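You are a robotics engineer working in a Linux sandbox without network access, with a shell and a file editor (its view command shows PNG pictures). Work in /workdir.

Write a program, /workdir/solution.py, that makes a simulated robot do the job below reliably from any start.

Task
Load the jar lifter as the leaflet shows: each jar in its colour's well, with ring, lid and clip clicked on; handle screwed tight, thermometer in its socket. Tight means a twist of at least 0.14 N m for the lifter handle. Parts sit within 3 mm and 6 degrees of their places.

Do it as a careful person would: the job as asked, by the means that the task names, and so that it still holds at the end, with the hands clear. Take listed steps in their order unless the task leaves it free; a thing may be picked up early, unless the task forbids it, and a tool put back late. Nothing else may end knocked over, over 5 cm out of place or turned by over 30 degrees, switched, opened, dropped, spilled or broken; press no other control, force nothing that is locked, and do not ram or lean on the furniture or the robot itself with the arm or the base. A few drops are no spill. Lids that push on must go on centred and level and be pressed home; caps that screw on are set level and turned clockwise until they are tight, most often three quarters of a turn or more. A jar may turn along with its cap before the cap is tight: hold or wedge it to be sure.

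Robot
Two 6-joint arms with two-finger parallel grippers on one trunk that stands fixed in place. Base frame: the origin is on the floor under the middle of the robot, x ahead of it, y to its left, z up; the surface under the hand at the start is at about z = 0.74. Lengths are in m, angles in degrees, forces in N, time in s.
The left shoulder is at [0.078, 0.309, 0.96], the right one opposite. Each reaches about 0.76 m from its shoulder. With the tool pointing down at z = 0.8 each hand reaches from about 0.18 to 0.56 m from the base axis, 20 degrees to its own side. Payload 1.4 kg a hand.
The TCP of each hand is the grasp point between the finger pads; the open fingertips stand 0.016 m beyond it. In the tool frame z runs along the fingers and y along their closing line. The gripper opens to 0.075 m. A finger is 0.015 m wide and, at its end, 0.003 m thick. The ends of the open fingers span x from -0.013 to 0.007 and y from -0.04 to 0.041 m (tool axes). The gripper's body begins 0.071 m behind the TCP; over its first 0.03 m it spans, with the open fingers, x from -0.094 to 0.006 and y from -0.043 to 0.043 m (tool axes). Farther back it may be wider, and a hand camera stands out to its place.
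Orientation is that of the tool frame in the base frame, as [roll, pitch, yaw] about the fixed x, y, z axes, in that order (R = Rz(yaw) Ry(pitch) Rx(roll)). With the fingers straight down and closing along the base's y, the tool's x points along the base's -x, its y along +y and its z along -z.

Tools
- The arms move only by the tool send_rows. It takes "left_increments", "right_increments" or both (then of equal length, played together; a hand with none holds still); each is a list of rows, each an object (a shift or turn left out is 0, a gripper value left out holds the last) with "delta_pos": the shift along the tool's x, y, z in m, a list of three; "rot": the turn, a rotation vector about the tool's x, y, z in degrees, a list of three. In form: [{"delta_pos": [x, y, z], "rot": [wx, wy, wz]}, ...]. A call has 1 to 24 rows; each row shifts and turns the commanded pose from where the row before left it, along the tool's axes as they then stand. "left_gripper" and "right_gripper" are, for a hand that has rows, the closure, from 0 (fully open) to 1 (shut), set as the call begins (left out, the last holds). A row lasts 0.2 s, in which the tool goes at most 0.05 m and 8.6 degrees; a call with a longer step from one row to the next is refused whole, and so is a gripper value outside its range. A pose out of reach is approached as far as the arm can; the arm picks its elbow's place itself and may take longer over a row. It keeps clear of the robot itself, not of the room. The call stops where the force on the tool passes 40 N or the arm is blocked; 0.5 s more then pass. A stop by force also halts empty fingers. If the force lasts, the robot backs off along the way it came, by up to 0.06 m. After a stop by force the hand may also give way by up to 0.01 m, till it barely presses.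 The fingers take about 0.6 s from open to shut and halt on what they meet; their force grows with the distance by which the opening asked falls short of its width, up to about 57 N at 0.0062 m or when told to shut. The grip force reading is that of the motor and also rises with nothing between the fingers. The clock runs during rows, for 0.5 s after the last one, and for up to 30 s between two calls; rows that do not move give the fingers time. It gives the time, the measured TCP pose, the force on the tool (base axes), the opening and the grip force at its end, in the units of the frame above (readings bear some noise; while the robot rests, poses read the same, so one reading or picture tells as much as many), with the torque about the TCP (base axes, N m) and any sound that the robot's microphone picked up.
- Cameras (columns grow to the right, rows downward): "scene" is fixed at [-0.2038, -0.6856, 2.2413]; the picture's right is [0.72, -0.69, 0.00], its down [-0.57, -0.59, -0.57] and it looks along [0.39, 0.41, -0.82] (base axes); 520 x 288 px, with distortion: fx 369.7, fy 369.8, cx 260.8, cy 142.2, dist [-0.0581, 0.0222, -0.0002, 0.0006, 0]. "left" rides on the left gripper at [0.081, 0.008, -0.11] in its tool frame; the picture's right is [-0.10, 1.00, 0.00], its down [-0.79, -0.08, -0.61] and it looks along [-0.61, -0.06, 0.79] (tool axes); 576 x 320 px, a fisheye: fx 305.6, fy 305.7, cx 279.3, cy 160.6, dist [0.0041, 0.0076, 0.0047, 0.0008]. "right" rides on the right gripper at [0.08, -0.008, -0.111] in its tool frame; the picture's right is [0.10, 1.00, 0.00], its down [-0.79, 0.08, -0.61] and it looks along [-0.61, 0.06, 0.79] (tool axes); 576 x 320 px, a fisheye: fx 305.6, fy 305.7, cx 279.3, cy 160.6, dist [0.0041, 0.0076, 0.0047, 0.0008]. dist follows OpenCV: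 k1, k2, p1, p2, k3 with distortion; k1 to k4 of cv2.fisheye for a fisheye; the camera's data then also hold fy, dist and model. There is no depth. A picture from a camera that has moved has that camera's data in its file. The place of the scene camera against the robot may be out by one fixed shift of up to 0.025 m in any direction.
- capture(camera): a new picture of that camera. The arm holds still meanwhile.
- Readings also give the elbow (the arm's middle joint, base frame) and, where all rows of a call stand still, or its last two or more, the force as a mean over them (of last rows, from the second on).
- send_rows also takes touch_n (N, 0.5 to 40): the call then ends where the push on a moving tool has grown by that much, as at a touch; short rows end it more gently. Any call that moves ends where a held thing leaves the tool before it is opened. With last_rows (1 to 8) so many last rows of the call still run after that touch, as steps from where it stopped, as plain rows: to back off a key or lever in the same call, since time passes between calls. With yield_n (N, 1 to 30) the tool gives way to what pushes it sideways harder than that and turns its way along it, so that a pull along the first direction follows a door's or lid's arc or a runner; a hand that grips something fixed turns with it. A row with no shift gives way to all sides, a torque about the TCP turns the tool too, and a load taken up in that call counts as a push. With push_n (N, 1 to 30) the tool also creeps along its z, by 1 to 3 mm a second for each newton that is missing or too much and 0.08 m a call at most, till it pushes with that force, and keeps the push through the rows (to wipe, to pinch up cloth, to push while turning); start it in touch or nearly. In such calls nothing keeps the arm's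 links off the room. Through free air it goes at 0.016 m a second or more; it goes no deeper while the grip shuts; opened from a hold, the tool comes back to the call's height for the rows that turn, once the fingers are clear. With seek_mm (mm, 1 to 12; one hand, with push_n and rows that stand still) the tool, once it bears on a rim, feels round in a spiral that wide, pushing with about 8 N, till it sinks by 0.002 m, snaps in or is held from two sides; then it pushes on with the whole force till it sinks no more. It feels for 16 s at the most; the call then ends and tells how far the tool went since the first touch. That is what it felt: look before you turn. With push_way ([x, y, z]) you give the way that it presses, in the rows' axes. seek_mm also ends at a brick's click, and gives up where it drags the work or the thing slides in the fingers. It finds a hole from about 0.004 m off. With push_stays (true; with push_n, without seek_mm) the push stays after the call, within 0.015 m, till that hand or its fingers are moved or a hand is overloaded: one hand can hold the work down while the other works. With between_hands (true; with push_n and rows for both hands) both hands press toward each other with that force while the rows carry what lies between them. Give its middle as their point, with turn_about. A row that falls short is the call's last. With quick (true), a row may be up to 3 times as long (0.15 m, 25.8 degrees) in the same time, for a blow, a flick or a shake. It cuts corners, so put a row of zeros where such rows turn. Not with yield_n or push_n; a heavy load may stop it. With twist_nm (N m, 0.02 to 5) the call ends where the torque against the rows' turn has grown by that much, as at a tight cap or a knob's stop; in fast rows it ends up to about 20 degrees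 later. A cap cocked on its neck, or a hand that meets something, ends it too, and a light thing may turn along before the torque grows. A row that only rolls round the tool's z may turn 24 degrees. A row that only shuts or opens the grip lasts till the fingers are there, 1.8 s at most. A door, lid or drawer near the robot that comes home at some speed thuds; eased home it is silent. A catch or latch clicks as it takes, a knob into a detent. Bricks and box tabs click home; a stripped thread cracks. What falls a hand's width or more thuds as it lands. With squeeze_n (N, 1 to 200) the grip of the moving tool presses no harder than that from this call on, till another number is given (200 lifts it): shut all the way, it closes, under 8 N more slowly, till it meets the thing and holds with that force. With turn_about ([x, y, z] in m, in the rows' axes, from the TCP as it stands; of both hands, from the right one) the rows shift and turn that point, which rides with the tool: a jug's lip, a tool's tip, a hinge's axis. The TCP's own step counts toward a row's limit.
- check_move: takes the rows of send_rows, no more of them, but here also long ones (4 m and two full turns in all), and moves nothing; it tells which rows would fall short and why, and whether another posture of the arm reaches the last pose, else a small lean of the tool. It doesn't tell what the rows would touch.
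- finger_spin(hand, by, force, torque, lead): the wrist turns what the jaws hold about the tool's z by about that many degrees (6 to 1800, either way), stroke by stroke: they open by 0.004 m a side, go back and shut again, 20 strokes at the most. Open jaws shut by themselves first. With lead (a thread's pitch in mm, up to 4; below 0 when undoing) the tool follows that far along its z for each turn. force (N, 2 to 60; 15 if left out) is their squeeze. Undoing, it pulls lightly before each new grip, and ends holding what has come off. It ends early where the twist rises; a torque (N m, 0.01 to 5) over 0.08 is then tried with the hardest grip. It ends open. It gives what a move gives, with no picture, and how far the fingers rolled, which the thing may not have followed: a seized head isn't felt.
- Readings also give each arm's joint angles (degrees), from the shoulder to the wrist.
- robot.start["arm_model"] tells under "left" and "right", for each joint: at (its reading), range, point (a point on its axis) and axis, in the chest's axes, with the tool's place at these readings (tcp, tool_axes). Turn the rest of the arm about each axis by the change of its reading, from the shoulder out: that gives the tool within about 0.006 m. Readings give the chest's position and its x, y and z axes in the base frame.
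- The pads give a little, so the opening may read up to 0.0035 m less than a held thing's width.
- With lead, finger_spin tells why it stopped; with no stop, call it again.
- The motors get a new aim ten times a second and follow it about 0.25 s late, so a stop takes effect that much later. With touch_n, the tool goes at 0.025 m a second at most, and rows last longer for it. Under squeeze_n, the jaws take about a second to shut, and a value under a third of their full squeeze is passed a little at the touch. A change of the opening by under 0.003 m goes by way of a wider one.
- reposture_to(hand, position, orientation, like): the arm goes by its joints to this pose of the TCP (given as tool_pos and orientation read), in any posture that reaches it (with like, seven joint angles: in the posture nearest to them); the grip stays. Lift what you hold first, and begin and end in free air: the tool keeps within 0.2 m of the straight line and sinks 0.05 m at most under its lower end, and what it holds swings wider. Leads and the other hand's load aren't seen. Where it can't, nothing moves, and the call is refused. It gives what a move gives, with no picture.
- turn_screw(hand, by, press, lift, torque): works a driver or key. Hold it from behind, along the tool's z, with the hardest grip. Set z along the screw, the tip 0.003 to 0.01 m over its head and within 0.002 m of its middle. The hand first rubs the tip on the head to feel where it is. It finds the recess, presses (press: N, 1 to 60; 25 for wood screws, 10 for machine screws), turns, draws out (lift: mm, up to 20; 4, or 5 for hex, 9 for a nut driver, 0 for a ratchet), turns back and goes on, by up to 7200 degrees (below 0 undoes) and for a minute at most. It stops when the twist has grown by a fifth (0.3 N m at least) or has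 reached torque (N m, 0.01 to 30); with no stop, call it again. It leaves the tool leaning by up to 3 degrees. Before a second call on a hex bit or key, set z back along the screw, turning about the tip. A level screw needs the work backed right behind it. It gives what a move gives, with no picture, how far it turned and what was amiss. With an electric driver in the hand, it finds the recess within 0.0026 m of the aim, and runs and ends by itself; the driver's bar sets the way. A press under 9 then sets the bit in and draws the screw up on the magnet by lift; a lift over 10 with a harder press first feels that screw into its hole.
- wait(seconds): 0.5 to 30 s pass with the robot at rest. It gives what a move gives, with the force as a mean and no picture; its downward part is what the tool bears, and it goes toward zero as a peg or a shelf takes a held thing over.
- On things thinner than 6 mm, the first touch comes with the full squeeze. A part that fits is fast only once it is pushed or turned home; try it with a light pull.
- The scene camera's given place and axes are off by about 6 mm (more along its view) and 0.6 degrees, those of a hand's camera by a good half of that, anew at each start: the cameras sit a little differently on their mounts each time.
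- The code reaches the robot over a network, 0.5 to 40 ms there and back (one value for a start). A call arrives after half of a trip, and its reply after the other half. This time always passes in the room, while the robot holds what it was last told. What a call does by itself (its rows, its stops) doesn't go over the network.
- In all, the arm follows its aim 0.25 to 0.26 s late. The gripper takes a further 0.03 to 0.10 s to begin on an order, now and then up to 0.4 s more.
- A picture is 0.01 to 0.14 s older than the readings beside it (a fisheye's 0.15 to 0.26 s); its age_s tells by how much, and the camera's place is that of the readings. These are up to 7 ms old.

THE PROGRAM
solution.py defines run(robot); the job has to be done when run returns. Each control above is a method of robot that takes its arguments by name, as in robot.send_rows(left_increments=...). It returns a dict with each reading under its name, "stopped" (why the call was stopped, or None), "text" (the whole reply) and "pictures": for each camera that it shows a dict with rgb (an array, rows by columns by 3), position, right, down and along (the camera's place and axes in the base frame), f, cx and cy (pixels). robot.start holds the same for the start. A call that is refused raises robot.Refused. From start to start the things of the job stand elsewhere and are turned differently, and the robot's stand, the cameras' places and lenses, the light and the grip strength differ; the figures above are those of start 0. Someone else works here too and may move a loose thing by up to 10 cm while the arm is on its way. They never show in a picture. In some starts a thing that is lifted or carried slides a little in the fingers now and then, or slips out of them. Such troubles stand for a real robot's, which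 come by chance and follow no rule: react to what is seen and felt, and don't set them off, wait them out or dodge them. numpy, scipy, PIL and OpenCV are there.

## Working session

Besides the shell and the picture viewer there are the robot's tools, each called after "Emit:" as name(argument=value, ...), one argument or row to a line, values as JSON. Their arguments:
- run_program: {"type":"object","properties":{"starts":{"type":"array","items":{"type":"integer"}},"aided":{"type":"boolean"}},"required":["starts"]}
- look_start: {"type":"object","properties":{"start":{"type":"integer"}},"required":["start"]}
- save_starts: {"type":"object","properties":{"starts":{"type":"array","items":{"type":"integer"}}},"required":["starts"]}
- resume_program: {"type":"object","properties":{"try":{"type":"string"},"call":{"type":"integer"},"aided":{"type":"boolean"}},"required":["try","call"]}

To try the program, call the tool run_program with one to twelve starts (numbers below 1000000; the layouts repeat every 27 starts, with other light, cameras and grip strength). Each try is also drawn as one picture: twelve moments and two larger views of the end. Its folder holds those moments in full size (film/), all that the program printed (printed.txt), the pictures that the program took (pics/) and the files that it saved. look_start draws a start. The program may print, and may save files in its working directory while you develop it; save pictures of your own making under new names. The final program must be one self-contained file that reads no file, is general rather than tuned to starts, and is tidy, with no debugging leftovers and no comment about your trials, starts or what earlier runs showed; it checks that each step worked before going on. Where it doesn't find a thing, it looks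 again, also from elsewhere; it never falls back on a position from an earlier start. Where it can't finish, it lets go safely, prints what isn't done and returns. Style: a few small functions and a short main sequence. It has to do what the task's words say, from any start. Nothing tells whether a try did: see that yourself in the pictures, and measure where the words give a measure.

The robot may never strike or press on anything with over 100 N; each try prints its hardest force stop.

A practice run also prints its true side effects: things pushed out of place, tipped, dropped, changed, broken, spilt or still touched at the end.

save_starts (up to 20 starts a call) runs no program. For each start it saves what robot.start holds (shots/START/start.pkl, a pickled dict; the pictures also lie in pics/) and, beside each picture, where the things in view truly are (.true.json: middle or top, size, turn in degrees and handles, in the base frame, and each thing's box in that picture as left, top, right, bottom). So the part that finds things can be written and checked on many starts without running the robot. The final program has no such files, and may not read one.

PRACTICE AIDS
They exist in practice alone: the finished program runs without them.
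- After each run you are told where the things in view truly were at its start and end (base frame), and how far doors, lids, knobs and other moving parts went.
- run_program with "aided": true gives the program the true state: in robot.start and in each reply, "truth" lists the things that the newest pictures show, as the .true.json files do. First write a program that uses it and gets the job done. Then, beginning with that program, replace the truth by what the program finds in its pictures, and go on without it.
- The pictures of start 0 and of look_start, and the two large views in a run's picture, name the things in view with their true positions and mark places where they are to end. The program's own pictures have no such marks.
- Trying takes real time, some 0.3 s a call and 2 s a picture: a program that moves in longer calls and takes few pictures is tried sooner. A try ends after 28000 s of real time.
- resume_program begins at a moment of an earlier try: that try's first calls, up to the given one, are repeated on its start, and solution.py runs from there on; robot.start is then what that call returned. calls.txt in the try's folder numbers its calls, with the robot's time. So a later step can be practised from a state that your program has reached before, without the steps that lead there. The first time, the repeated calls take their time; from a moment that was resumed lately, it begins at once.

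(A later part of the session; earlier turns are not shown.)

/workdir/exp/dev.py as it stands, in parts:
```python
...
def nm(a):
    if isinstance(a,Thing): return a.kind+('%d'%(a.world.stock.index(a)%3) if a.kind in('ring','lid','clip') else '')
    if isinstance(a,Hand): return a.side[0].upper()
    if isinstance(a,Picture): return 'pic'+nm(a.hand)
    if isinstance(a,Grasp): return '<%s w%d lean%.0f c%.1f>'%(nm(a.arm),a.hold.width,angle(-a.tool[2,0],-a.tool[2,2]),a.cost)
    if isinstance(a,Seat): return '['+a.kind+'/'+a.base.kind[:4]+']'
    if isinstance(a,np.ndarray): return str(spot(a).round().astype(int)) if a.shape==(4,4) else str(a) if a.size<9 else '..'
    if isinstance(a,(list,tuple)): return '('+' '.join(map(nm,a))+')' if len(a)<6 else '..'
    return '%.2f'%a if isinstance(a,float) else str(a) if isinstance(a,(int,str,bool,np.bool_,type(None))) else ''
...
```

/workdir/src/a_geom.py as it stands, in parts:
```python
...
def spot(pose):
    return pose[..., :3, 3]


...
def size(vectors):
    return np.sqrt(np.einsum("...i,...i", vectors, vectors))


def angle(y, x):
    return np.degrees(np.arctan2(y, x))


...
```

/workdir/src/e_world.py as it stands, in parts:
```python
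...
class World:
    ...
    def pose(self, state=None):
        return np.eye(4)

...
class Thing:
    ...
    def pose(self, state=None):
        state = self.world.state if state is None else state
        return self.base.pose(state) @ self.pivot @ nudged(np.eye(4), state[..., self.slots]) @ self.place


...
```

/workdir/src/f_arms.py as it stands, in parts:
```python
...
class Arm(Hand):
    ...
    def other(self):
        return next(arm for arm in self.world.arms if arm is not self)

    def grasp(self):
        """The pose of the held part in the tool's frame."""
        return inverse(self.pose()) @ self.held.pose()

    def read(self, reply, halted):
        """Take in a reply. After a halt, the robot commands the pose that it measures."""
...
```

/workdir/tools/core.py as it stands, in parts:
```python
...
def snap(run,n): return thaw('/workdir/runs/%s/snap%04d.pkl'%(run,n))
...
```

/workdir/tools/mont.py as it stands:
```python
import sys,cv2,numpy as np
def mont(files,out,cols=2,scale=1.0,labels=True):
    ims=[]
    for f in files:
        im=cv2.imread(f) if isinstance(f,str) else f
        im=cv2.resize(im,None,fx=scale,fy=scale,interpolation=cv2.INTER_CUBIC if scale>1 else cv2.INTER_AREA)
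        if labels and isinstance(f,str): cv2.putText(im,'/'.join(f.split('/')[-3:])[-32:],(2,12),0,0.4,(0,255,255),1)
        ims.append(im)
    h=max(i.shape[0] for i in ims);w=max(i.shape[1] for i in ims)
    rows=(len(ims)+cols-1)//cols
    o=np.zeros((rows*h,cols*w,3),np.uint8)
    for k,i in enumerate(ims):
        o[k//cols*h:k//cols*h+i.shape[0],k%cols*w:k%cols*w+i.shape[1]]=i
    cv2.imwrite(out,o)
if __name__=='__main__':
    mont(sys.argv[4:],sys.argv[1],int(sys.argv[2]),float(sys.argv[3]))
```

```bash
cd /workdir; cp -r src bak/src_033; for s in 144 152 156; do echo == $s; n=$(grep -n "> insert . \[thermo" runs/033_start$s/log.txt | head -1 | cut -d: -f1); tail -n +$((n-3)) runs/033_start$s/log.txt | grep -v "see . lifter\|see . .*jar\|see . clip\|see . board" | awk '/SETBACK/{print;exit}{print}' | cut -c1-150; done
```

```text
== 144
[1103]  see R thermometer T m0.67 c0.91 s0.81 z1.4 [-0.1 -0.1 0.1 0.0 -0.0] err[-13.7 1.3 -0.1] at[494 -381 12] t82/82.3 y-41
[1103] AT [0.7 -0.2 -0.5 -0.2 -0.1 -0.3] q [-37 54 4 -55 38 -76] cant0 droop [-0.5 3.2 3.4 0.3 0.0 -0.3]
[1106]  see R thermometer T m0.83 c0.90 s0.60 z1.3 [-1.5 2.7 2.0 0.7 -0.4] err[-13.4 2.9 1.6] at[494 -380 53] t83/83.2 y-40
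[1106] > insert R [thermometer/lift]
[1111]  see R thermometer T m0.58 c0.11 s0.59 z2.7 [-1.8 0.3 0.1 1.1 0.7] err[-13.9 0.8 -0.4] at[262 20 127] t1/0.9 y112
[1112] > observe L [252.6 29.4 42.0] (lifter thermometer)
[1117]  see L thermometer T m0.60 c0.31 s0.83 z1.1 [-0.4 1.0 -0.4 0.2 -0.0] err[-14.2 3.4 0.8] at[265 27 114] t0/0.4 y112
[1120] JOLT m0.58 L thermometer T m0.67 c0.37 s0.60 z1.0 [-5.5 -8.5 1.1 -4.3 2.8] err[-16.7 -0.3 2.6] at[265 27 113] t0/5.0 y112
[1120] < observe T
[1121]  see R thermometer T m0.59 c0.09 s0.58 z4.0 [4.4 4.6 -1.0 2.9 -2.5] err[-15.8 -0.1 -0.3] at[265 27 113] t0/1.4 y112
[1122] JOLT m0.49 L thermometer T m0.65 c0.28 s0.62 z1.1 [-4.4 -2.3 2.9 -1.7 2.3] err[-17.6 -0.6 2.4] at[265 27 113] t0/4.2 y112
[1127] JOLT m0.55 R thermometer T m0.64 c0.14 s0.57 z1.3 [4.5 1.0 -2.2 2.1 -2.4] err[-15.4 -1.9 0.4] at[273 32 106] t3/2.3 y113
[1128] JOLT m0.52 L thermometer T m0.61 c0.45 s0.58 z1.7 [-0.5 -5.4 2.8 -6.3 0.9] err[-15.0 -0.3 2.9] at[273 32 106] t3/6.3 y113
[1133] JOLT m0.51 R thermometer T m0.65 c0.16 s0.59 z1.6 [-0.1 7.9 -2.3 6.9 -0.4] err[-14.2 -1.5 0.1] at[269 37 107] t4/3.6 y117
[1134] JOLT m0.52 L thermometer T m0.66 c0.19 s0.49 z1.7 [-5.8 -5.2 2.5 -5.0 3.1] err[-16.6 -1.3 2.6] at[269 37 107] t4/3.6 y117
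[1138] AIM [1.4 1.7 34.6 -2.2 -1.2 -93.7] calls 12
[1140]  see L thermometer T m0.68 c0.50 s0.54 z2.0 [-0.6 2.2 -0.3 0.8 0.3] err[-17.0 0.3 2.3] at[273 35 98] t3/2.3 y121
[1143] HOME F [6.2 6.5 1.1 1.4 1.1 -101.8] Fz [1.3 1.9 6.0] 
[1145] JOLT m0.35 R thermometer T m0.57 c0.03 s0.54 z1.7 [6.2 -0.7 -3.6 0.7 -3.4] err[-12.6 -1.3 -1.8] at[276 31 106] t7/4.3 y112
[1146] JOLT m0.47 L thermometer T m0.60 c0.62 s0.64 z2.3 [-7.4 -6.1 5.1 -6.4 4.2] err[-15.4 -0.4 3.3] at[276 31 106] t7/4.5 y112
[1151]  see R thermometer T m0.47 c0.10 s0.60 z3.2 [6.2 4.3 -1.1 2.0 -2.9] err[-12.2 1.0 2.2] at[272 36 106] t7/3.2 y115
[1152]  see L thermometer T m0.46 c0.36 s0.63 z0.9 [0.0 -0.6 -0.1 0.0 -0.0] err[-12.2 0.5 2.0] at[272 36 106] t7/3.2 y115
[1157] JOLT m0.46 R thermometer T m0.62 c0.04 s0.59 z1.2 [-0.3 -5.3 -5.3 -2.3 -0.0] err[-13.4 -2.6 -4.6] at[270 33 108] t6/3.7 y112
[1158]  see L thermometer F m0.36 c0.40 s0.64 z1.1 [0.0 0.0 0.0 0.0 0.0] err[-13.4 -2.6 -4.6] at[270 33 108] t6/3.7 y112
[1160]  see R thermometer T m0.63 c0.06 s0.59 z0.5 [0.1 0.6 -0.1 0.0 0.0] err[-14.4 -1.8 -3.9] at[270 32 114] t6/3.9 y112
[1161]  see L thermometer F m0.37 c0.34 s0.68 z0.4 [0.0 0.0 0.0 0.0 0.0] err[-14.4 -1.8 -3.9] at[270 32 114] t6/3.9 y112
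[1165] AIM [1.7 2.5 34.9 -2.5 -1.7 -101.5] calls 13
[1167] JOLT m0.43 L thermometer T m0.53 c0.41 s0.57 z1.6 [4.9 19.6 4.6 11.8 -2.7] err[-13.1 6.2 -0.1] at[268 34 103] t6/8.0 y113
[1169] RUB 0.60 [4.4 1.2 29.8 0.0 0.4 -102.0]
[1170] JOLT m0.65 L thermometer T m0.79 c0.58 s0.56 z0.8 [-3.9 -8.9 2.1 -3.8 1.9] err[-14.5 0.2 1.7] at[271 26 105] t2/4.1 y113
[1172]  see R thermometer T m0.55 c0.08 s0.59 z2.4 [1.4 1.2 -0.6 1.1 -1.0] err[-13.1 0.4 1.3] at[270 25 109] t2/2.6 y113
[1173]  see L thermometer T m0.61 c0.53 s0.63 z1.1 [-0.1 0.4 0.1 -0.0 0.0] err[-13.2 0.8 1.4] at[270 25 109] t2/2.6 y113
[1178]  see R thermometer T m0.55 c0.11 s0.58 z0.6 [-0.2 -0.1 0.0 0.1 0.0] err[-14.3 0.6 1.2] at[270 32 108] t1/1.8 y113
[1179]  see L thermometer T m0.60 c0.17 s0.59 z0.8 [0.1 0.5 0.4 0.0 -0.0] err[-14.2 1.0 1.6] at[270 32 108] t1/1.8 y113
[1184]  see R thermometer T m0.57 c0.10 s0.58 z0.5 [-0.0 0.1 -0.0 0.1 0.0] err[-14.0 0.3 1.4] at[271 32 108] t1/1.7 y114
[1185] JOLT m0.59 L thermometer T m0.71 c0.40 s0.58 z0.8 [-3.4 -3.1 1.0 -2.4 1.9] err[-15.4 -0.1 2.2] at[271 32 108] t1/4.6 y114
[1189] AIM [1.7 2.0 34.2 -3.6 -2.7 -98.6] calls 12
[1191] JOLT m0.57 L thermometer T m0.70 c0.32 s0.49 z0.8 [-1.5 -5.4 1.4 -1.0 0.4] err[-18.6 -2.2 2.6] at[273 36 105] t1/5.3 y116
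[1193] RUB 1.40 [-1.2 1.0 25.7 -0.5 0.6 -101.7]
[1194]  see L thermometer T m0.70 c0.48 s0.52 z0.9 [-0.3 0.7 0.8 0.1 0.2] err[-18.7 -2.7 2.5] at[272 34 99] t4/0.9 y112
[1196] HOME F [-1.0 5.9 1.1 0.9 0.7 -101.6] Fz [2.3 7.7] 
[1198]  see R thermometer T m0.49 c0.06 s0.57 z3.4 [3.6 2.1 -1.0 1.3 -1.6] err[-16.0 -3.0 1.4] at[271 35 105] t5/3.0 y112
[1199]  see L thermometer T m0.52 c0.20 s0.57 z1.9 [-0.4 1.3 0.2 0.1 -0.0] err[-17.4 -1.8 1.6] at[272 35 105] t5/3.1 y112
[1204]  see R thermometer T m0.48 c0.06 s0.57 z0.7 [0.1 0.1 -0.0 0.1 -0.1] err[-16.0 -2.8 1.5] at[269 31 106] t5/2.3 y111
[1205]  see L thermometer T m0.57 c0.38 s0.59 z2.7 [-0.6 1.5 0.3 0.2 -0.0] err[-16.7 -1.5 1.7] at[269 31 106] t5/2.5 y111
[1210]  see R thermometer T m0.49 c0.06 s0.59 z0.5 [0.0 0.0 -0.0 0.0 -0.0] err[-16.3 -1.6 1.1] at[271 30 107] t5/2.6 y110
[1211]  see L thermometer T m0.53 c0.46 s0.61 z0.7 [-0.1 0.3 0.1 0.0 0.0] err[-16.4 -1.3 1.2] at[271 30 107] t5/2.6 y110
[1215] AIM [0.6 2.0 33.5 2.2 2.1 -103.8] calls 12
[1217] JOLT m0.56 L thermometer T m0.69 c0.49 s0.53 z1.5 [-7.8 -8.9 2.2 -3.9 3.8] err[-21.3 -5.6 2.8] at[271 31 105] t5/3.9 y110
[1219] RUB 0.80 [0.5 -5.1 24.7 -1.4 -0.3 -102.0]
[1220]  see L thermometer T m0.63 c0.44 s0.56 z1.6 [-0.6 0.4 -0.1 -0.2 0.1] err[-19.9 -5.4 2.5] at[275 32 97] t6/1.6 y112
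[1222] HOME T [1.0 2.9 0.9 0.7 0.7 -102.0] Fz [1.8 7.1] 
[1222] > release R [254 30 12] .. L
[1226]  see L thermometer None m0.29 c0.33 s0.59 z1.5 [0.0 0.0 0.0 0.0 0.0] err[-19.9 31.9 58.0] at[274 -2 17] t89/0.0 y-9
[1228]  see L thermometer F m0.28 c0.14 s0.61 z0.9 [0.0 0.0 0.0 0.0 0.0] err[-19.9 31.9 58.0] at[274 -2 17] t89/0.0 y-9
[1228] > inspect L [thermometer/lift] thermometer
[1228] > observe L [254.1 29.9 42.0] (lifter thermometer)
[1232]  see L thermometer F m0.30 c0.07 s0.84 z2.7 [0.0 0.0 0.0 0.0 0.0] err[-20.0 31.9 58.0] at[274 -2 17] t89/0.0 y-9
[1235]  see L thermometer F m0.28 c0.09 s0.85 z0.3 [0.0 0.0 0.0 0.0 0.0] err[-20.0 31.9 58.0] at[274 -2 17] t89/0.0 y-9
[1235] < observe F
[1235] < inspect F
[1235] INSPECT F [0.7 0.2 -0.0 -0.0 -0.0 0.2]
[1235] SETBACK insert the thermometer doesn't sit right
== 152
[1232] AT [-0.2 0.1 -0.1 -0.1 0.3 -0.8] q [-45 33 48 -66 29 -65] cant0 droop [3.2 0.6 -3.0 -0.3 -0.4 -0.3]
[1235] JOLT m0.66 R thermometer T m0.74 c0.67 s0.52 z1.9 [0.2 2.0 15.9 3.2 -0.8] err[-0.7 2.8 13.9] at[301 -300 55] t82/85.8 y-20
[1235] > insert R [thermometer/lift]
[1240]  see R thermometer T m0.53 c0.09 s0.50 z1.5 [-2.2 -1.2 -0.2 -0.4 0.9] err[-8.6 -9.7 -1.9] at[326 27 131] t3/1.8 y138
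[1241] > observe L [319.9 21.7 41.9] (lifter thermometer)
[1246]  see L thermometer T m0.56 c0.35 s0.87 z2.5 [5.6 9.6 2.5 3.9 -2.6] err[-4.0 -4.5 1.8] at[326 31 113] t4/4.5 y138
[1249]  see L thermometer None m0.41 c0.42 s0.58 z1.2 [0.0 0.0 0.0 0.0 0.0] err[-4.0 -4.5 2.8] at[326 31 112] t4/4.5 y138
[1249] < observe T
[1250]  see R thermometer T m0.62 c0.17 s0.53 z1.4 [-1.0 -1.3 -0.1 -0.9 0.6] err[-6.6 -4.8 -0.0] at[326 31 112] t4/3.1 y138
[1251] JOLT m0.40 L thermometer T m0.51 c0.59 s0.56 z2.8 [-10.4 -15.2 -13.4 -6.7 4.4] err[-12.3 -12.6 -13.6] at[326 31 112] t4/4.9 y138
[1253]  see R thermometer None m0.41 c0.01 s0.51 z0.6 [0.0 0.0 0.0 0.0 0.0] err[-11.0 -14.1 -13.3] at[325 30 122] t4/4.9 y138
[1254]  see L thermometer T m0.43 c0.44 s0.73 z2.7 [6.1 -1.8 1.9 -1.2 -2.6] err[-7.8 -14.6 -11.4] at[325 30 122] t4/5.4 y138
[1259]  see R thermometer None m0.36 c0.08 s0.52 z2.6 [0.0 0.0 0.0 0.0 0.0] err[-8.6 -13.9 -12.8] at[332 40 123] t7/2.4 y135
[1260]  see L thermometer T m0.43 c0.44 s0.77 z0.7 [-0.3 0.2 0.2 0.2 0.1] err[-8.7 -13.9 -12.6] at[332 40 123] t7/2.3 y135
[1265]  see R thermometer None m0.37 c0.06 s0.52 z2.9 [0.0 0.0 0.0 0.0 0.0] err[-9.9 -13.4 -12.3] at[332 40 121] t7/2.5 y136
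[1266]  see L thermometer F m0.41 c0.43 s0.76 z0.7 [0.0 0.0 0.0 0.0 0.0] err[-9.9 -13.4 -12.3] at[332 40 121] t7/2.5 y136
[1270] AIM [1.3 1.4 34.3 -2.6 -1.0 -101.0] calls 13
[1272] JOLT m0.31 L thermometer T m0.52 c0.55 s0.68 z3.0 [-5.7 -8.0 -11.2 -0.6 -0.5] err[-17.1 -20.9 -23.3] at[331 38 110] t5/4.3 y136
[1274] RUB 1 [-1.2 -6.5 4.0 -1.7 -0.7 -101.8]
[1275]  see L thermometer F m0.41 c0.47 s0.76 z3.7 [0.0 0.0 0.0 0.0 0.0] err[-16.1 -19.7 -25.1] at[336 37 104] t8/1.7 y135
[1277]  see R thermometer None m0.23 c0.07 s0.58 z2.0 [0.0 0.0 0.0 0.0 0.0] err[-17.3 -20.5 -24.9] at[336 37 134] t8/1.7 y135
[1278]  see L thermometer F m0.39 c0.35 s0.97 z1.4 [0.0 0.0 0.0 0.0 0.0] err[-17.3 -20.5 -24.9] at[336 37 134] t8/1.7 y135
[1280] JOLT m0.26 R thermometer T m0.51 c0.15 s0.45 z4.4 [-25.2 -26.4 22.8 -12.5 13.2] err[-28.1 -32.0 -6.4] at[339 43 135] t9/18.7 y134
[1281]  see L thermometer F m0.32 c0.08 s0.75 z0.7 [0.0 0.0 0.0 0.0 0.0] err[-28.1 -32.0 -6.4] at[339 43 135] t9/18.7 y134
[1286] JOLT m0.56 R thermometer T m0.64 c0.17 s0.43 z1.1 [6.6 9.9 -1.2 6.0 -4.0] err[-23.9 -29.7 -10.7] at[343 52 136] t15/5.6 y136
[1287]  see L thermometer F m0.37 c0.37 s0.75 z2.3 [0.0 0.0 0.0 0.0 0.0] err[-23.9 -29.7 -10.7] at[343 52 136] t15/5.6 y136
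[1291] AIM [1.4 3.2 36.4 -2.4 -0.5 -101.1] calls 9
[1293]  see L thermometer T m0.42 c0.59 s0.61 z2.7 [-2.0 -2.7 -1.5 0.0 -0.1] err[-23.5 -33.5 -13.2] at[343 55 109] t16/4.0 y137
[1295] RUB 0.60 [0.9 -6.4 13.4 -1.5 -0.5 -102.4]
[1296]  see L thermometer None m0.39 c0.62 s0.54 z0.8 [0.0 0.0 0.0 0.0 0.0] err[-22.5 -32.1 -13.7] at[345 50 102] t18/1.5 y137
[1298] JOLT m0.58 R thermometer T m0.66 c0.20 s0.45 z1.2 [12.5 19.1 3.8 8.9 -5.7] err[-17.0 -22.4 -10.4] at[344 49 122] t18/9.0 y138
[1299] JOLT m0.38 L thermometer T m0.50 c0.80 s0.63 z3.5 [-7.5 -15.5 -13.5 -3.4 0.1] err[-24.4 -34.3 -23.5] at[344 49 122] t18/6.3 y138
[1301] JOLT m0.36 R thermometer T m0.55 c0.33 s0.43 z2.4 [-3.8 -1.6 7.7 -3.3 3.9] err[-23.4 -31.8 -14.8] at[343 48 132] t18/1.2 y137
[1302]  see L thermometer F m0.36 c0.49 s0.77 z1.1 [0.0 0.0 0.0 0.0 0.0] err[-23.4 -31.8 -14.8] at[343 48 132] t18/1.2 y137
[1307] JOLT m0.53 R thermometer T m0.62 c0.26 s0.45 z1.2 [10.8 16.7 5.0 7.3 -4.6] err[-18.2 -23.2 -12.0] at[344 54 123] t18/9.9 y138
[1308] JOLT m0.42 L thermometer T m0.51 c0.79 s0.63 z3.4 [-8.9 -18.7 -10.4 -4.1 0.2] err[-26.8 -37.4 -21.8] at[344 54 123] t18/6.6 y138
[1310] JOLT m0.37 R thermometer T m0.73 c0.27 s0.40 z2.3 [8.7 17.9 10.3 6.5 -2.3] err[-21.0 -26.4 -12.1] at[345 56 133] t18/13.7 y138
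[1311]  see L thermometer F m0.33 c0.23 s0.76 z1.0 [0.0 0.0 0.0 0.0 0.0] err[-21.0 -26.4 -12.1] at[345 56 133] t18/13.7 y138
[1316]  see R thermometer T m0.63 c0.16 s0.41 z0.8 [1.7 2.8 0.9 1.2 -1.0] err[-20.1 -24.9 -6.8] at[337 44 114] t10/7.1 y138
[1317]  see L thermometer T m0.42 c0.67 s0.73 z1.2 [-1.7 -1.9 -1.0 -0.6 0.5] err[-21.3 -27.1 -7.8] at[337 45 114] t10/6.3 y138
[1321] AIM [0.8 -0.1 32.8 5.6 1.4 -97.2] calls 14
[1323]  see L thermometer T m0.47 c0.70 s0.67 z0.5 [0.1 0.2 0.1 0.2 -0.1] err[-19.9 -27.7 -5.1] at[337 44 103] t7/3.8 y138
[1325] HOME T [-3.9 1.8 -3.6 -0.4 -0.0 -101.8] Fz [-0.5 5.1] 
[1325] > release R [321 23 12] .. L
[1329]  see L thermometer F m0.40 c0.66 s0.84 z1.3 [0.0 0.0 0.0 0.0 0.0] err[79.1 50.4 11.9] at[242 -27 63] t180/0.1 y7
[1331]  see L thermometer F m0.41 c0.68 s0.84 z1.1 [0.0 0.0 0.0 0.0 0.0] err[79.1 50.4 11.9] at[242 -27 63] t180/0.1 y7
[1331] < release F
[1331] > inspect L [thermometer/lift] thermometer
[1331] > observe L [321.2 23.4 41.9] (lifter thermometer)
[1336] JOLT m0.35 L thermometer T m0.55 c0.59 s0.83 z4.3 [-27.3 14.0 0.1 -2.7 1.1] err[53.2 67.3 12.0] at[242 -27 63] t180/2.9 y7
[1338]  see L thermometer F m0.32 c0.51 s1.00 z1.3 [0.0 0.0 0.0 0.0 0.0] err[53.1 67.3 12.0] at[242 -27 63] t180/2.9 y7
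[1338] < observe T
[1338] < inspect F
[1338] INSPECT F [-27.0 14.2 0.1 -2.7 1.1 -0.2]
[1338] SETBACK insert the thermometer doesn't sit right
== 156
[1089] AT [0.4 0.0 -0.3 -0.1 -0.8 0.1] q [-22 47 20 -34 19 -32] cant1 droop [1.1 3.5 0.5 0.3 -0.1 -0.2]
[1092]  see R thermometer T m0.76 c0.70 s0.57 z1.5 [-1.4 0.6 1.5 1.5 0.4] err[3.5 2.9 0.5] at[260 -269 54] t82/84.0 y-115
[1092] > insert R [thermometer/lift]
[1097]  see R thermometer T m0.54 c0.08 s0.53 z0.6 [-0.4 -0.0 -0.0 -0.3 0.3] err[-0.7 5.6 -0.2] at[294 -18 129] t1/1.4 y55
[1098] > observe L [294.3 -10.2 42.0] (lifter thermometer)
[1103]  see L thermometer T m0.61 c0.47 s0.89 z1.5 [-0.3 -0.6 -0.9 0.2 -0.0] err[-0.4 5.4 -0.0] at[294 -17 109] t1/0.0 y55
[1106]  see L thermometer T m0.52 c0.14 s0.72 z2.3 [0.1 0.6 0.0 1.1 -0.3] err[-0.8 4.7 1.0] at[294 -17 108] t1/1.1 y55
[1106] < observe T
[1107] JOLT m0.54 R thermometer T m0.64 c0.30 s0.57 z0.7 [-0.3 1.4 -0.6 -0.8 0.7] err[-0.9 6.4 -1.4] at[294 -17 108] t1/0.5 y55
[1108]  see L thermometer T m0.44 c0.38 s0.75 z2.8 [-1.9 -4.7 0.3 -0.5 0.4] err[-2.4 2.3 -1.1] at[294 -17 108] t1/1.0 y55
[1110]  see R thermometer T m0.49 c0.11 s0.53 z0.4 [0.0 0.0 0.0 -0.0 -0.0] err[-2.8 2.3 -1.1] at[298 -13 109] t2/0.3 y55
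[1111] JOLT m0.36 L thermometer T m0.50 c0.54 s0.64 z2.2 [-15.7 -26.8 8.0 -13.2 7.7] err[-10.0 -10.1 4.7] at[298 -13 109] t2/15.1 y55
[1116] JOLT m0.34 R thermometer T m0.50 c0.03 s0.54 z2.2 [10.4 14.2 -7.3 6.4 -4.3] err[-2.9 -2.4 -2.9] at[304 -2 110] t9/1.6 y56
[1117]  see L thermometer F m0.26 c0.31 s0.70 z0.5 [0.0 0.0 0.0 0.0 0.0] err[-2.9 -2.4 -2.9] at[304 -2 110] t9/1.6 y56
[1121] AIM [1.4 0.0 33.1 -1.3 -1.5 -122.6] calls 9
[1123]  see L thermometer F m0.31 c0.37 s0.64 z1.0 [0.0 0.0 0.0 0.0 0.0] err[-3.0 -1.7 -2.1] at[297 -9 99] t6/3.2 y55
[1125] HOME T [-1.0 0.8 -3.9 0.2 -0.5 -120.3] Fz [0.4 5.0] 
[1125] > release R [293 -10 12] .. L
[1127]  !! ['heard: thud']
[1129]  see L thermometer None m0.41 c0.31 s0.30 z5.0 [0.0 0.0 0.0 0.0 0.0] err[173.5 -7.4 67.0] at[120 -3 8] t86/0.0 y-32
[1131] JOLT m0.30 L thermometer T m0.64 c0.75 s0.84 z3.5 [6.8 11.6 1.5 -5.6 -11.0] err[168.3 10.3 67.1] at[120 -3 8] t86/12.4 y-32
[1131] < release T
[1131] > inspect L [thermometer/lift] thermometer
[1131] > observe L [293.4 -10.4 42.0] (lifter thermometer)
[1136]  see L thermometer F m0.40 c0.13 s0.70 z2.7 [0.0 0.0 0.0 0.0 0.0] err[173.4 -6.4 67.0] at[120 -4 8] t86/0.0 y-33
[1139]  see L thermometer F m0.29 c0.18 s0.83 z0.8 [0.0 0.0 0.0 0.0 0.0] err[172.4 -6.4 67.0] at[121 -4 8] t86/0.0 y-33
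[1139] < observe F
[1139] < inspect F
[1139] INSPECT F [-0.0 0.0 0.0 0.0 0.0 -0.0]
[1139] SETBACK insert the thermometer doesn't sit right
```

```bash
cd /workdir && cat tools/see.py; Z=420 python3 tools/see.py 033_start156 1103:thermometer 1106:thermometer 1106: 1107:thermometer 1111:thermometer 1123:thermometer
```

```text
# see.py RUN n:kind[,kind] ...   (n: alone = whole picture)  -> view/a.png
from core import *
ims=[];Z=int(os.environ.get('Z',330))
for arg in sys.argv[1:]:
    if ':' not in arg: run=arg;continue
    n,kinds=arg.split(':');n=str(min(k for k in snaps(run) if k>=int(n)));w,a,p,T=snap(run,int(n))
    if not kinds:
        im=cv2.resize(p.data['rgb'][::-1,::-1,::-1],(2*Z,Z),interpolation=cv2.INTER_CUBIC);cv2.putText(im,n,(2,12),0,0.42,(0,255,255),1);ims+=[im[:,:Z],im[:,Z:]];continue
    for k in kinds.split(','):
        th=min([t for t in w.things if t.kind==k or k=='jar' and t.kind in FRUITS],key=lambda t:size(spot(t.pose())-spot(a.pose()))+1e3*(t is a.body))
        m=Match(p,th);ims.append(draw(m,zoom=Z,text=n));b=th.pose()
        if m.edge>.36: m.accept()
        print(n,'e%.2f c%.2f s%.2f'%(m.edge,m.colour,m.seen),terr(th,T),'moved',step_between(b,th.pose()))
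mont(ims,'view/a.png',min(len(ims),1980//Z))
1103 e0.61 c0.54 s0.89 err[-1.0  4.9  0.0] at[294 -17 109] t1/1.0 y55 moved [-1.3 -2.0 -0.9 -0.7  0.4 -0.0]
1106 e0.63 c0.16 s0.73 err[-0.6  5.0  1.1] at[294 -17 108] t1/1.2 y55 moved [ 0.2  0.9  0.1  1.2 -0.3 -0.1]
1107 e0.61 c0.30 s0.55 err[-1.4  4.1 -0.8] at[294 -17 108] t1/0.8 y55 moved [-0.0 -0.0  0.0 -0.1  0.1  0.1]
1111 e0.40 c0.22 s0.69 err[-2.5  2.4 -0.7] at[298 -13 109] t2/0.4 y55 moved [ 0.2  0.1  0.4  0.0  0.0 -0.1]
1123 e0.28 c0.37 s0.64 err[-3.0 -1.7 -2.1] at[297  -9  99] t6/3.2 y55 moved [0.0 0.0 0.0 0.0 0.0 0.0]
```

View /workdir/view/a.png

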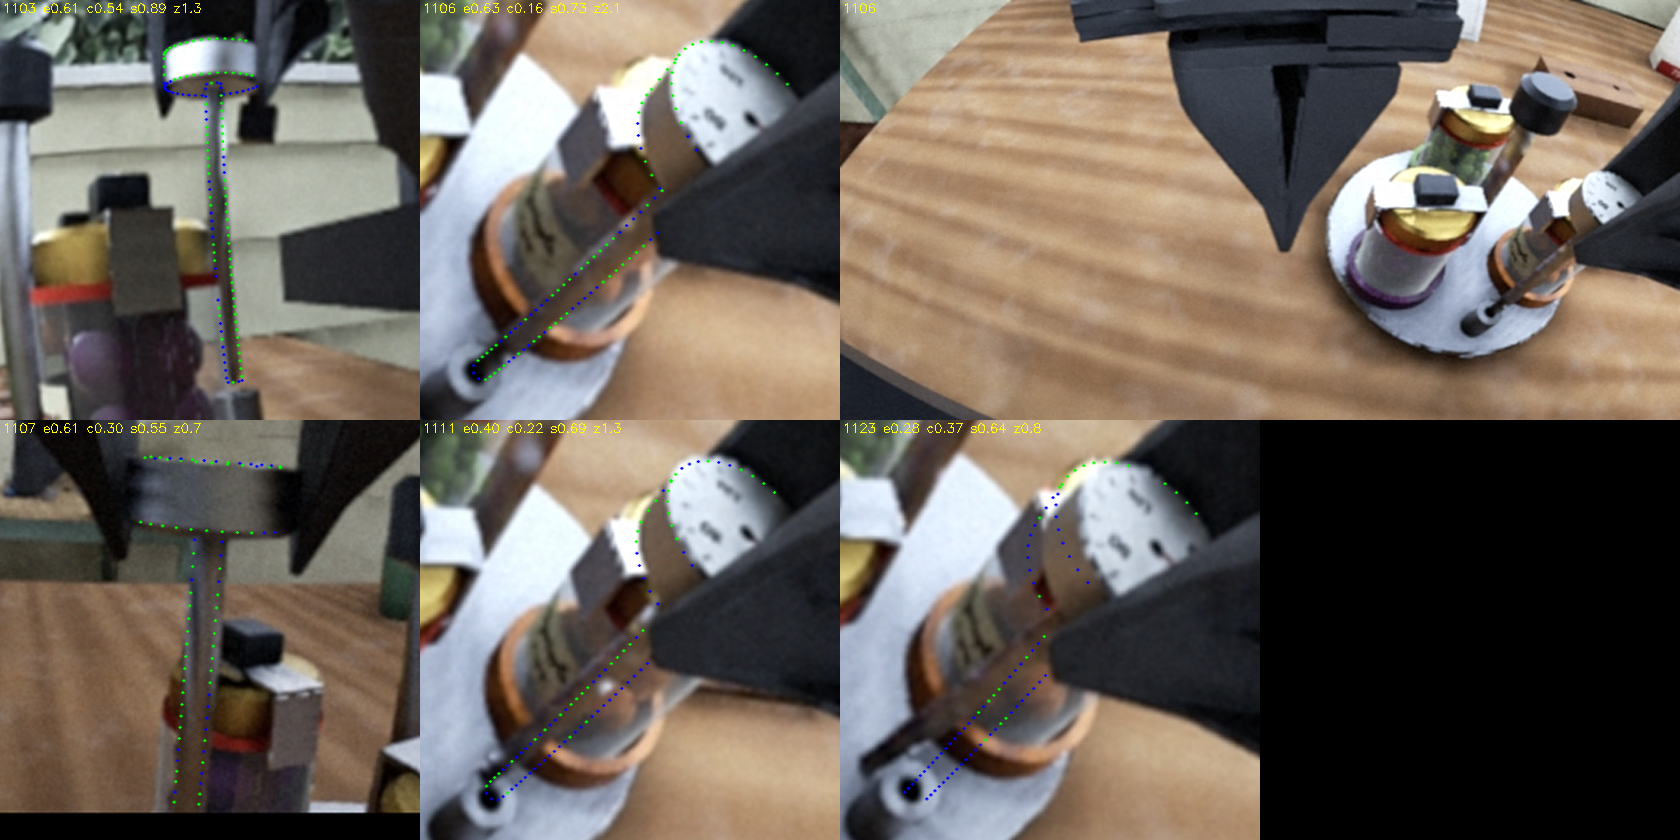

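```bash
cd /workdir && cat > tools/r1.py <<'E'
# statistics of rod insertions: eye elevation, merits, outcome
from core import *
import re
kind=sys.argv[1]
for d in sorted(glob.glob('/workdir/runs/03[023]_start*')):
    run=d.split('/')[-1];L=open(d+'/log.txt').read().split('\n')
    for i,l in enumerate(L):
        m=re.match(r'\[(\d+)\] > insert (.) \['+kind,l)
        if not m: continue
        eye='LR'[m[2]=='L'];views=[];later=[];own=[];obs=1;aims=0;j=0
        for l2 in L[i+1:]:
            if 'SETBACK' in l2 or 'SEATED' in l2 or '> release' in l2: break
            if '< observe' in l2: obs=0
            aims+='AIM' in l2
            k=re.match(r'\[(\d+)\] +(see|JOLT m\S+) (.) '+kind+r' \S+ m(\S+)',l2)
            if k:
                j+=k[2]!='see'
                (own if k[3]!=eye else views if obs else later).append((int(k[1]),float(k[4])))
        end=next(x for x in L[i+1:]+['SETBACK none'] if 'SETBACK' in x or 'SEATED' in x)
        out=''
        for n,mm in views:
            try: w,a,p,T=snap(run,n)
            except Exception as e: out+='?';continue
            th=a.other.held;tip=spot(th.pose());r=spot(p.camera)-tip
            out+=' | el%2.0f az%4.0f d%3.0f m%.2f'%(angle(r[2],size(r[:2])),angle(r[1],r[0]),size(r),mm)
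        g=a.other.grasp();lean=np.degrees(np.arccos(-a.other.pose()[2,2]))
        print(run[1:].replace('_start',' '),m[2],tip[:2].round(),'lean%.0f'%lean,out,'| later %.2f own %.2f'%(np.mean([x[1] for x in later] or 0),np.mean([x[1] for x in own] or 0)),'aims',aims,'jolts',j,'OK' if 'SEATED' in end else 'FAIL')
E
python3 tools/r1.py thermometer; python3 tools/r1.py handle | cut -c1-150 | awk '{print}' | grep -v "aims 1 jolts 0 OK"
```

```text
30 100 R [379.0  61.0] lean42  | el56 az 109 d255 m0.51 | el15 az  47 d260 m0.48 | later 0.55 own 0.59 aims 1 jolts 4 OK
30 101 L [236.0  18.0] lean48  | el57 az-113 d320 m0.54 | el23 az -27 d322 m0.57 | later 0.49 own 0.70 aims 2 jolts 1 OK
30 86 R [244.0  17.0] lean50  | el55 az 119 d292 m0.49 | el16 az  85 d270 m0.57 | later 0.54 own 0.60 aims 1 jolts 0 OK
30 92 R [244.0  17.0] lean50  | later 0.00 own 0.00 aims 0 jolts 0 FAIL
30 92 R [251.0   4.0] lean41  | el53 az 125 d299 m0.54 | el48 az  56 d296 m0.55 | later 0.58 own 0.63 aims 1 jolts 1 OK
30 94 L [248.0  -1.0] lean42  | el49 az-115 d308 m0.56 | el14 az -25 d329 m0.58 | later 0.60 own 0.62 aims 1 jolts 1 OK
30 96 R [198.0  24.0] lean72  | el60 az 127 d360 m0.59 | el14 az  76 d264 m0.46 | later 0.50 own 0.59 aims 2 jolts 4 OK
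30 99 R [378.0 117.0] lean50  | el17 az  75 d280 m0.51 | el52 az 138 d297 m0.49 | later 0.50 own 0.61 aims 1 jolts 0 OK
32 134 R [238.0  30.0] lean41  | el31 az  26 d345 m0.63 | el59 az 150 d370 m0.54 | later 0.54 own 0.66 aims 1 jolts 0 OK
32 136 R [244.0 -15.0] lean51  | el14 az  42 d366 m0.68 | el55 az 127 d330 m0.42 | later 0.56 own 0.66 aims 1 jolts 3 OK
32 138 R [247.0  15.0] lean41  | el19 az  65 d268 m0.61 | el47 az 125 d323 m0.43 | later 0.51 own 0.61 aims 1 jolts 1 OK
32 143 R [242.0 -35.0] lean43  | el16 az  60 d257 m0.54 | el44 az 118 d334 m0.45 | later 0.51 own 0.63 aims 1 jolts 0 OK
32 145 R [301.0  88.0] lean51  | el54 az 122 d212 m0.39 | el11 az  78 d301 m0.68 | later 0.63 own 0.65 aims 2 jolts 3 OK
33 132 L [398.0  37.0] lean49  | el 8 az -54 d241 m0.54 | el31 az-115 d265 m0.57 | later 0.58 own 0.63 aims 1 jolts 3 OK
33 135 R [401.0  12.0] lean42  | el 9 az  57 d272 m0.56 | el52 az 143 d344 m0.60 | later 0.60 own 0.64 aims 1 jolts 3 OK
33 137 R [244.0  -6.0] lean41  | el27 az  22 d307 m0.53 | el52 az 119 d306 m0.51 | later 0.54 own 0.69 aims 1 jolts 3 OK
33 139 L [271.0  44.0] lean40  | el15 az -75 d231 m0.64 | el61 az-100 d330 m0.52 | later 0.58 own 0.60 aims 1 jolts 1 OK
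33 141 R [246.0 -13.0] lean52  | el46 az 125 d293 m0.43 | el12 az  62 d269 m0.60 | later 0.57 own 0.64 aims 1 jolts 0 OK
33 144 R [251.0  31.0] lean42  | el47 az 108 d324 m0.60 | el15 az  33 d332 m0.67 | later 0.60 own 0.56 aims 4 jolts 14 FAIL
33 147 L [251.0  31.0] lean42  | later 0.00 own 0.00 aims 0 jolts 0 FAIL
33 147 L [225.0 -12.0] lean55  | el26 az -27 d375 m0.54 | el57 az-105 d313 m0.55 | later 0.58 own 0.65 aims 1 jolts 1 OK
33 152 R [325.0  31.0] lean53  | el16 az  50 d250 m0.56 | el42 az 144 d327 m0.41 | later 0.42 own 0.53 aims 3 jolts 10 FAIL
33 154 R [382.0  20.0] lean43  | el14 az 113 d330 m0.64 | el25 az  58 d304 m0.53 | later 0.54 own 0.57 aims 1 jolts 0 OK
33 156 R [294.0 -12.0] lean51  | el 8 az  81 d294 m0.61 | el57 az 133 d287 m0.52 | later 0.38 own 0.54 aims 1 jolts 3 FAIL
33 157 R [348.0 -88.0] lean41  | el 8 az  58 d338 m0.58 | el53 az 110 d366 m0.66 | later 0.67 own 0.59 aims 1 jolts 1 OK
30 101 R [319.0   4.0] lean48  | el13 az  48 d269 m0.63 | el46 az 148 d293 m0.72 | later 0.67 own 0.55 aims 2 jolts 3 OK
30 104 L [319.0   4.0] lean48  | later 0.00 own 0.00 aims 0 jolts 0 FAIL
30 86 R [325.0  10.0] lean50  | el28 az 115 d251 m0.71 | el12 az  34 d278 m0.69 | later 0.73 own 0.73 aims 1 jolts 1 OK
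30 88 R [337.0  21.0] lean47  | el50 az 127 d294 m0.67 | el16 az  34 d287 m0.70 | later 0.68 own 0.61 aims 1 jolts 1 OK
30 94 R [326.0 -12.0] lean47  | el51 az 128 d292 m0.77 | el14 az  46 d255 m0.73 | later 0.71 own 0.68 aims 1 jolts 2 OK
30 95 R [369.0  31.0] lean50  | el50 az 136 d288 m0.72 | el19 az  51 d309 m0.75 | later 0.72 own 0.64 aims 1 jolts 2 OK
30 96 R [286.0  21.0] lean48  | el 9 az  34 d307 m0.68 | el50 az 128 d289 m0.62 | later 0.70 own 0.67 aims 2 jolts 1 OK
30 97 R [340.0  28.0] lean50  | el54 az 120 d247 m0.76 | el15 az  51 d247 m0.73 | later 0.69 own 0.65 aims 2 jolts 1 OK
30 98 L [329.0  -2.0] lean47  | el11 az-110 d266 m0.72 | el30 az -30 d280 m0.63 | later 0.61 own 0.67 aims 1 jolts 2 OK
32 132 R [330.0 -17.0] lean47  | el19 az  43 d304 m0.76 | el50 az 127 d289 m0.67 | later 0.67 own 0.62 aims 1 jolts 2 OK
32 135 R [326.0  12.0] lean48  | el18 az  46 d313 m0.71 | el50 az 130 d292 m0.68 | later 0.67 own 0.67 aims 2 jolts 0 OK
32 136 L [324.0   8.0] lean49  | el54 az -90 d254 m0.73 | el 9 az -38 d274 m0.74 | later 0.73 own 0.64 aims 1 jolts 1 OK
32 139 R [348.0  50.0] lean54  | el50 az 136 d283 m0.78 | el21 az  44 d261 m0.67 | later 0.63 own 0.65 aims 1 jolts 1 OK
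32 141 R [331.0 -23.0] lean48  | el20 az  40 d292 m0.68 | el42 az 128 d331 m0.65 | later 0.67 own 0.67 aims 1 jolts 1 OK
32 143 L [320.0 -40.0] lean48  | el21 az -28 d270 m0.73 | el46 az-120 d303 m0.72 | later 0.72 own 0.69 aims 1 jolts 1 OK
32 145 R [375.0  94.0] lean49  | el51 az 118 d193 m0.76 | el11 az  50 d306 m0.71 | later 0.72 own 0.65 aims 1 jolts 1 OK
33 141 R [322.0 -22.0] lean62  | el48 az 145 d271 m0.75 | el25 az  56 d273 m0.66 | later 0.71 own 0.63 aims 1 jolts 1 OK
33 144 R [334.0  31.0] lean48  | el20 az  53 d248 m0.64 | el51 az 132 d291 m0.79 | later 0.76 own 0.57 aims 1 jolts 1 OK
33 152 L [392.0 -13.0] lean48  | el20 az -48 d260 m0.69 | el46 az-123 d293 m0.60 | later 0.67 own 0.68 aims 1 jolts 1 OK
33 154 R [330.0 -68.0] lean48  | el11 az  55 d283 m0.67 | el49 az 120 d296 m0.78 | later 0.74 own 0.69 aims 1 jolts 2 OK
33 156 R [369.0   3.0] lean49  | el51 az 107 d198 m0.70 | el20 az  52 d252 m0.69 | later 0.68 own 0.62 aims 2 jolts 2 OK
33 157 R [368.0  -8.0] lean50  | el50 az 131 d282 m0.71 | el21 az  51 d242 m0.71 | later 0.71 own 0.69 aims 1 jolts 1 OK
```

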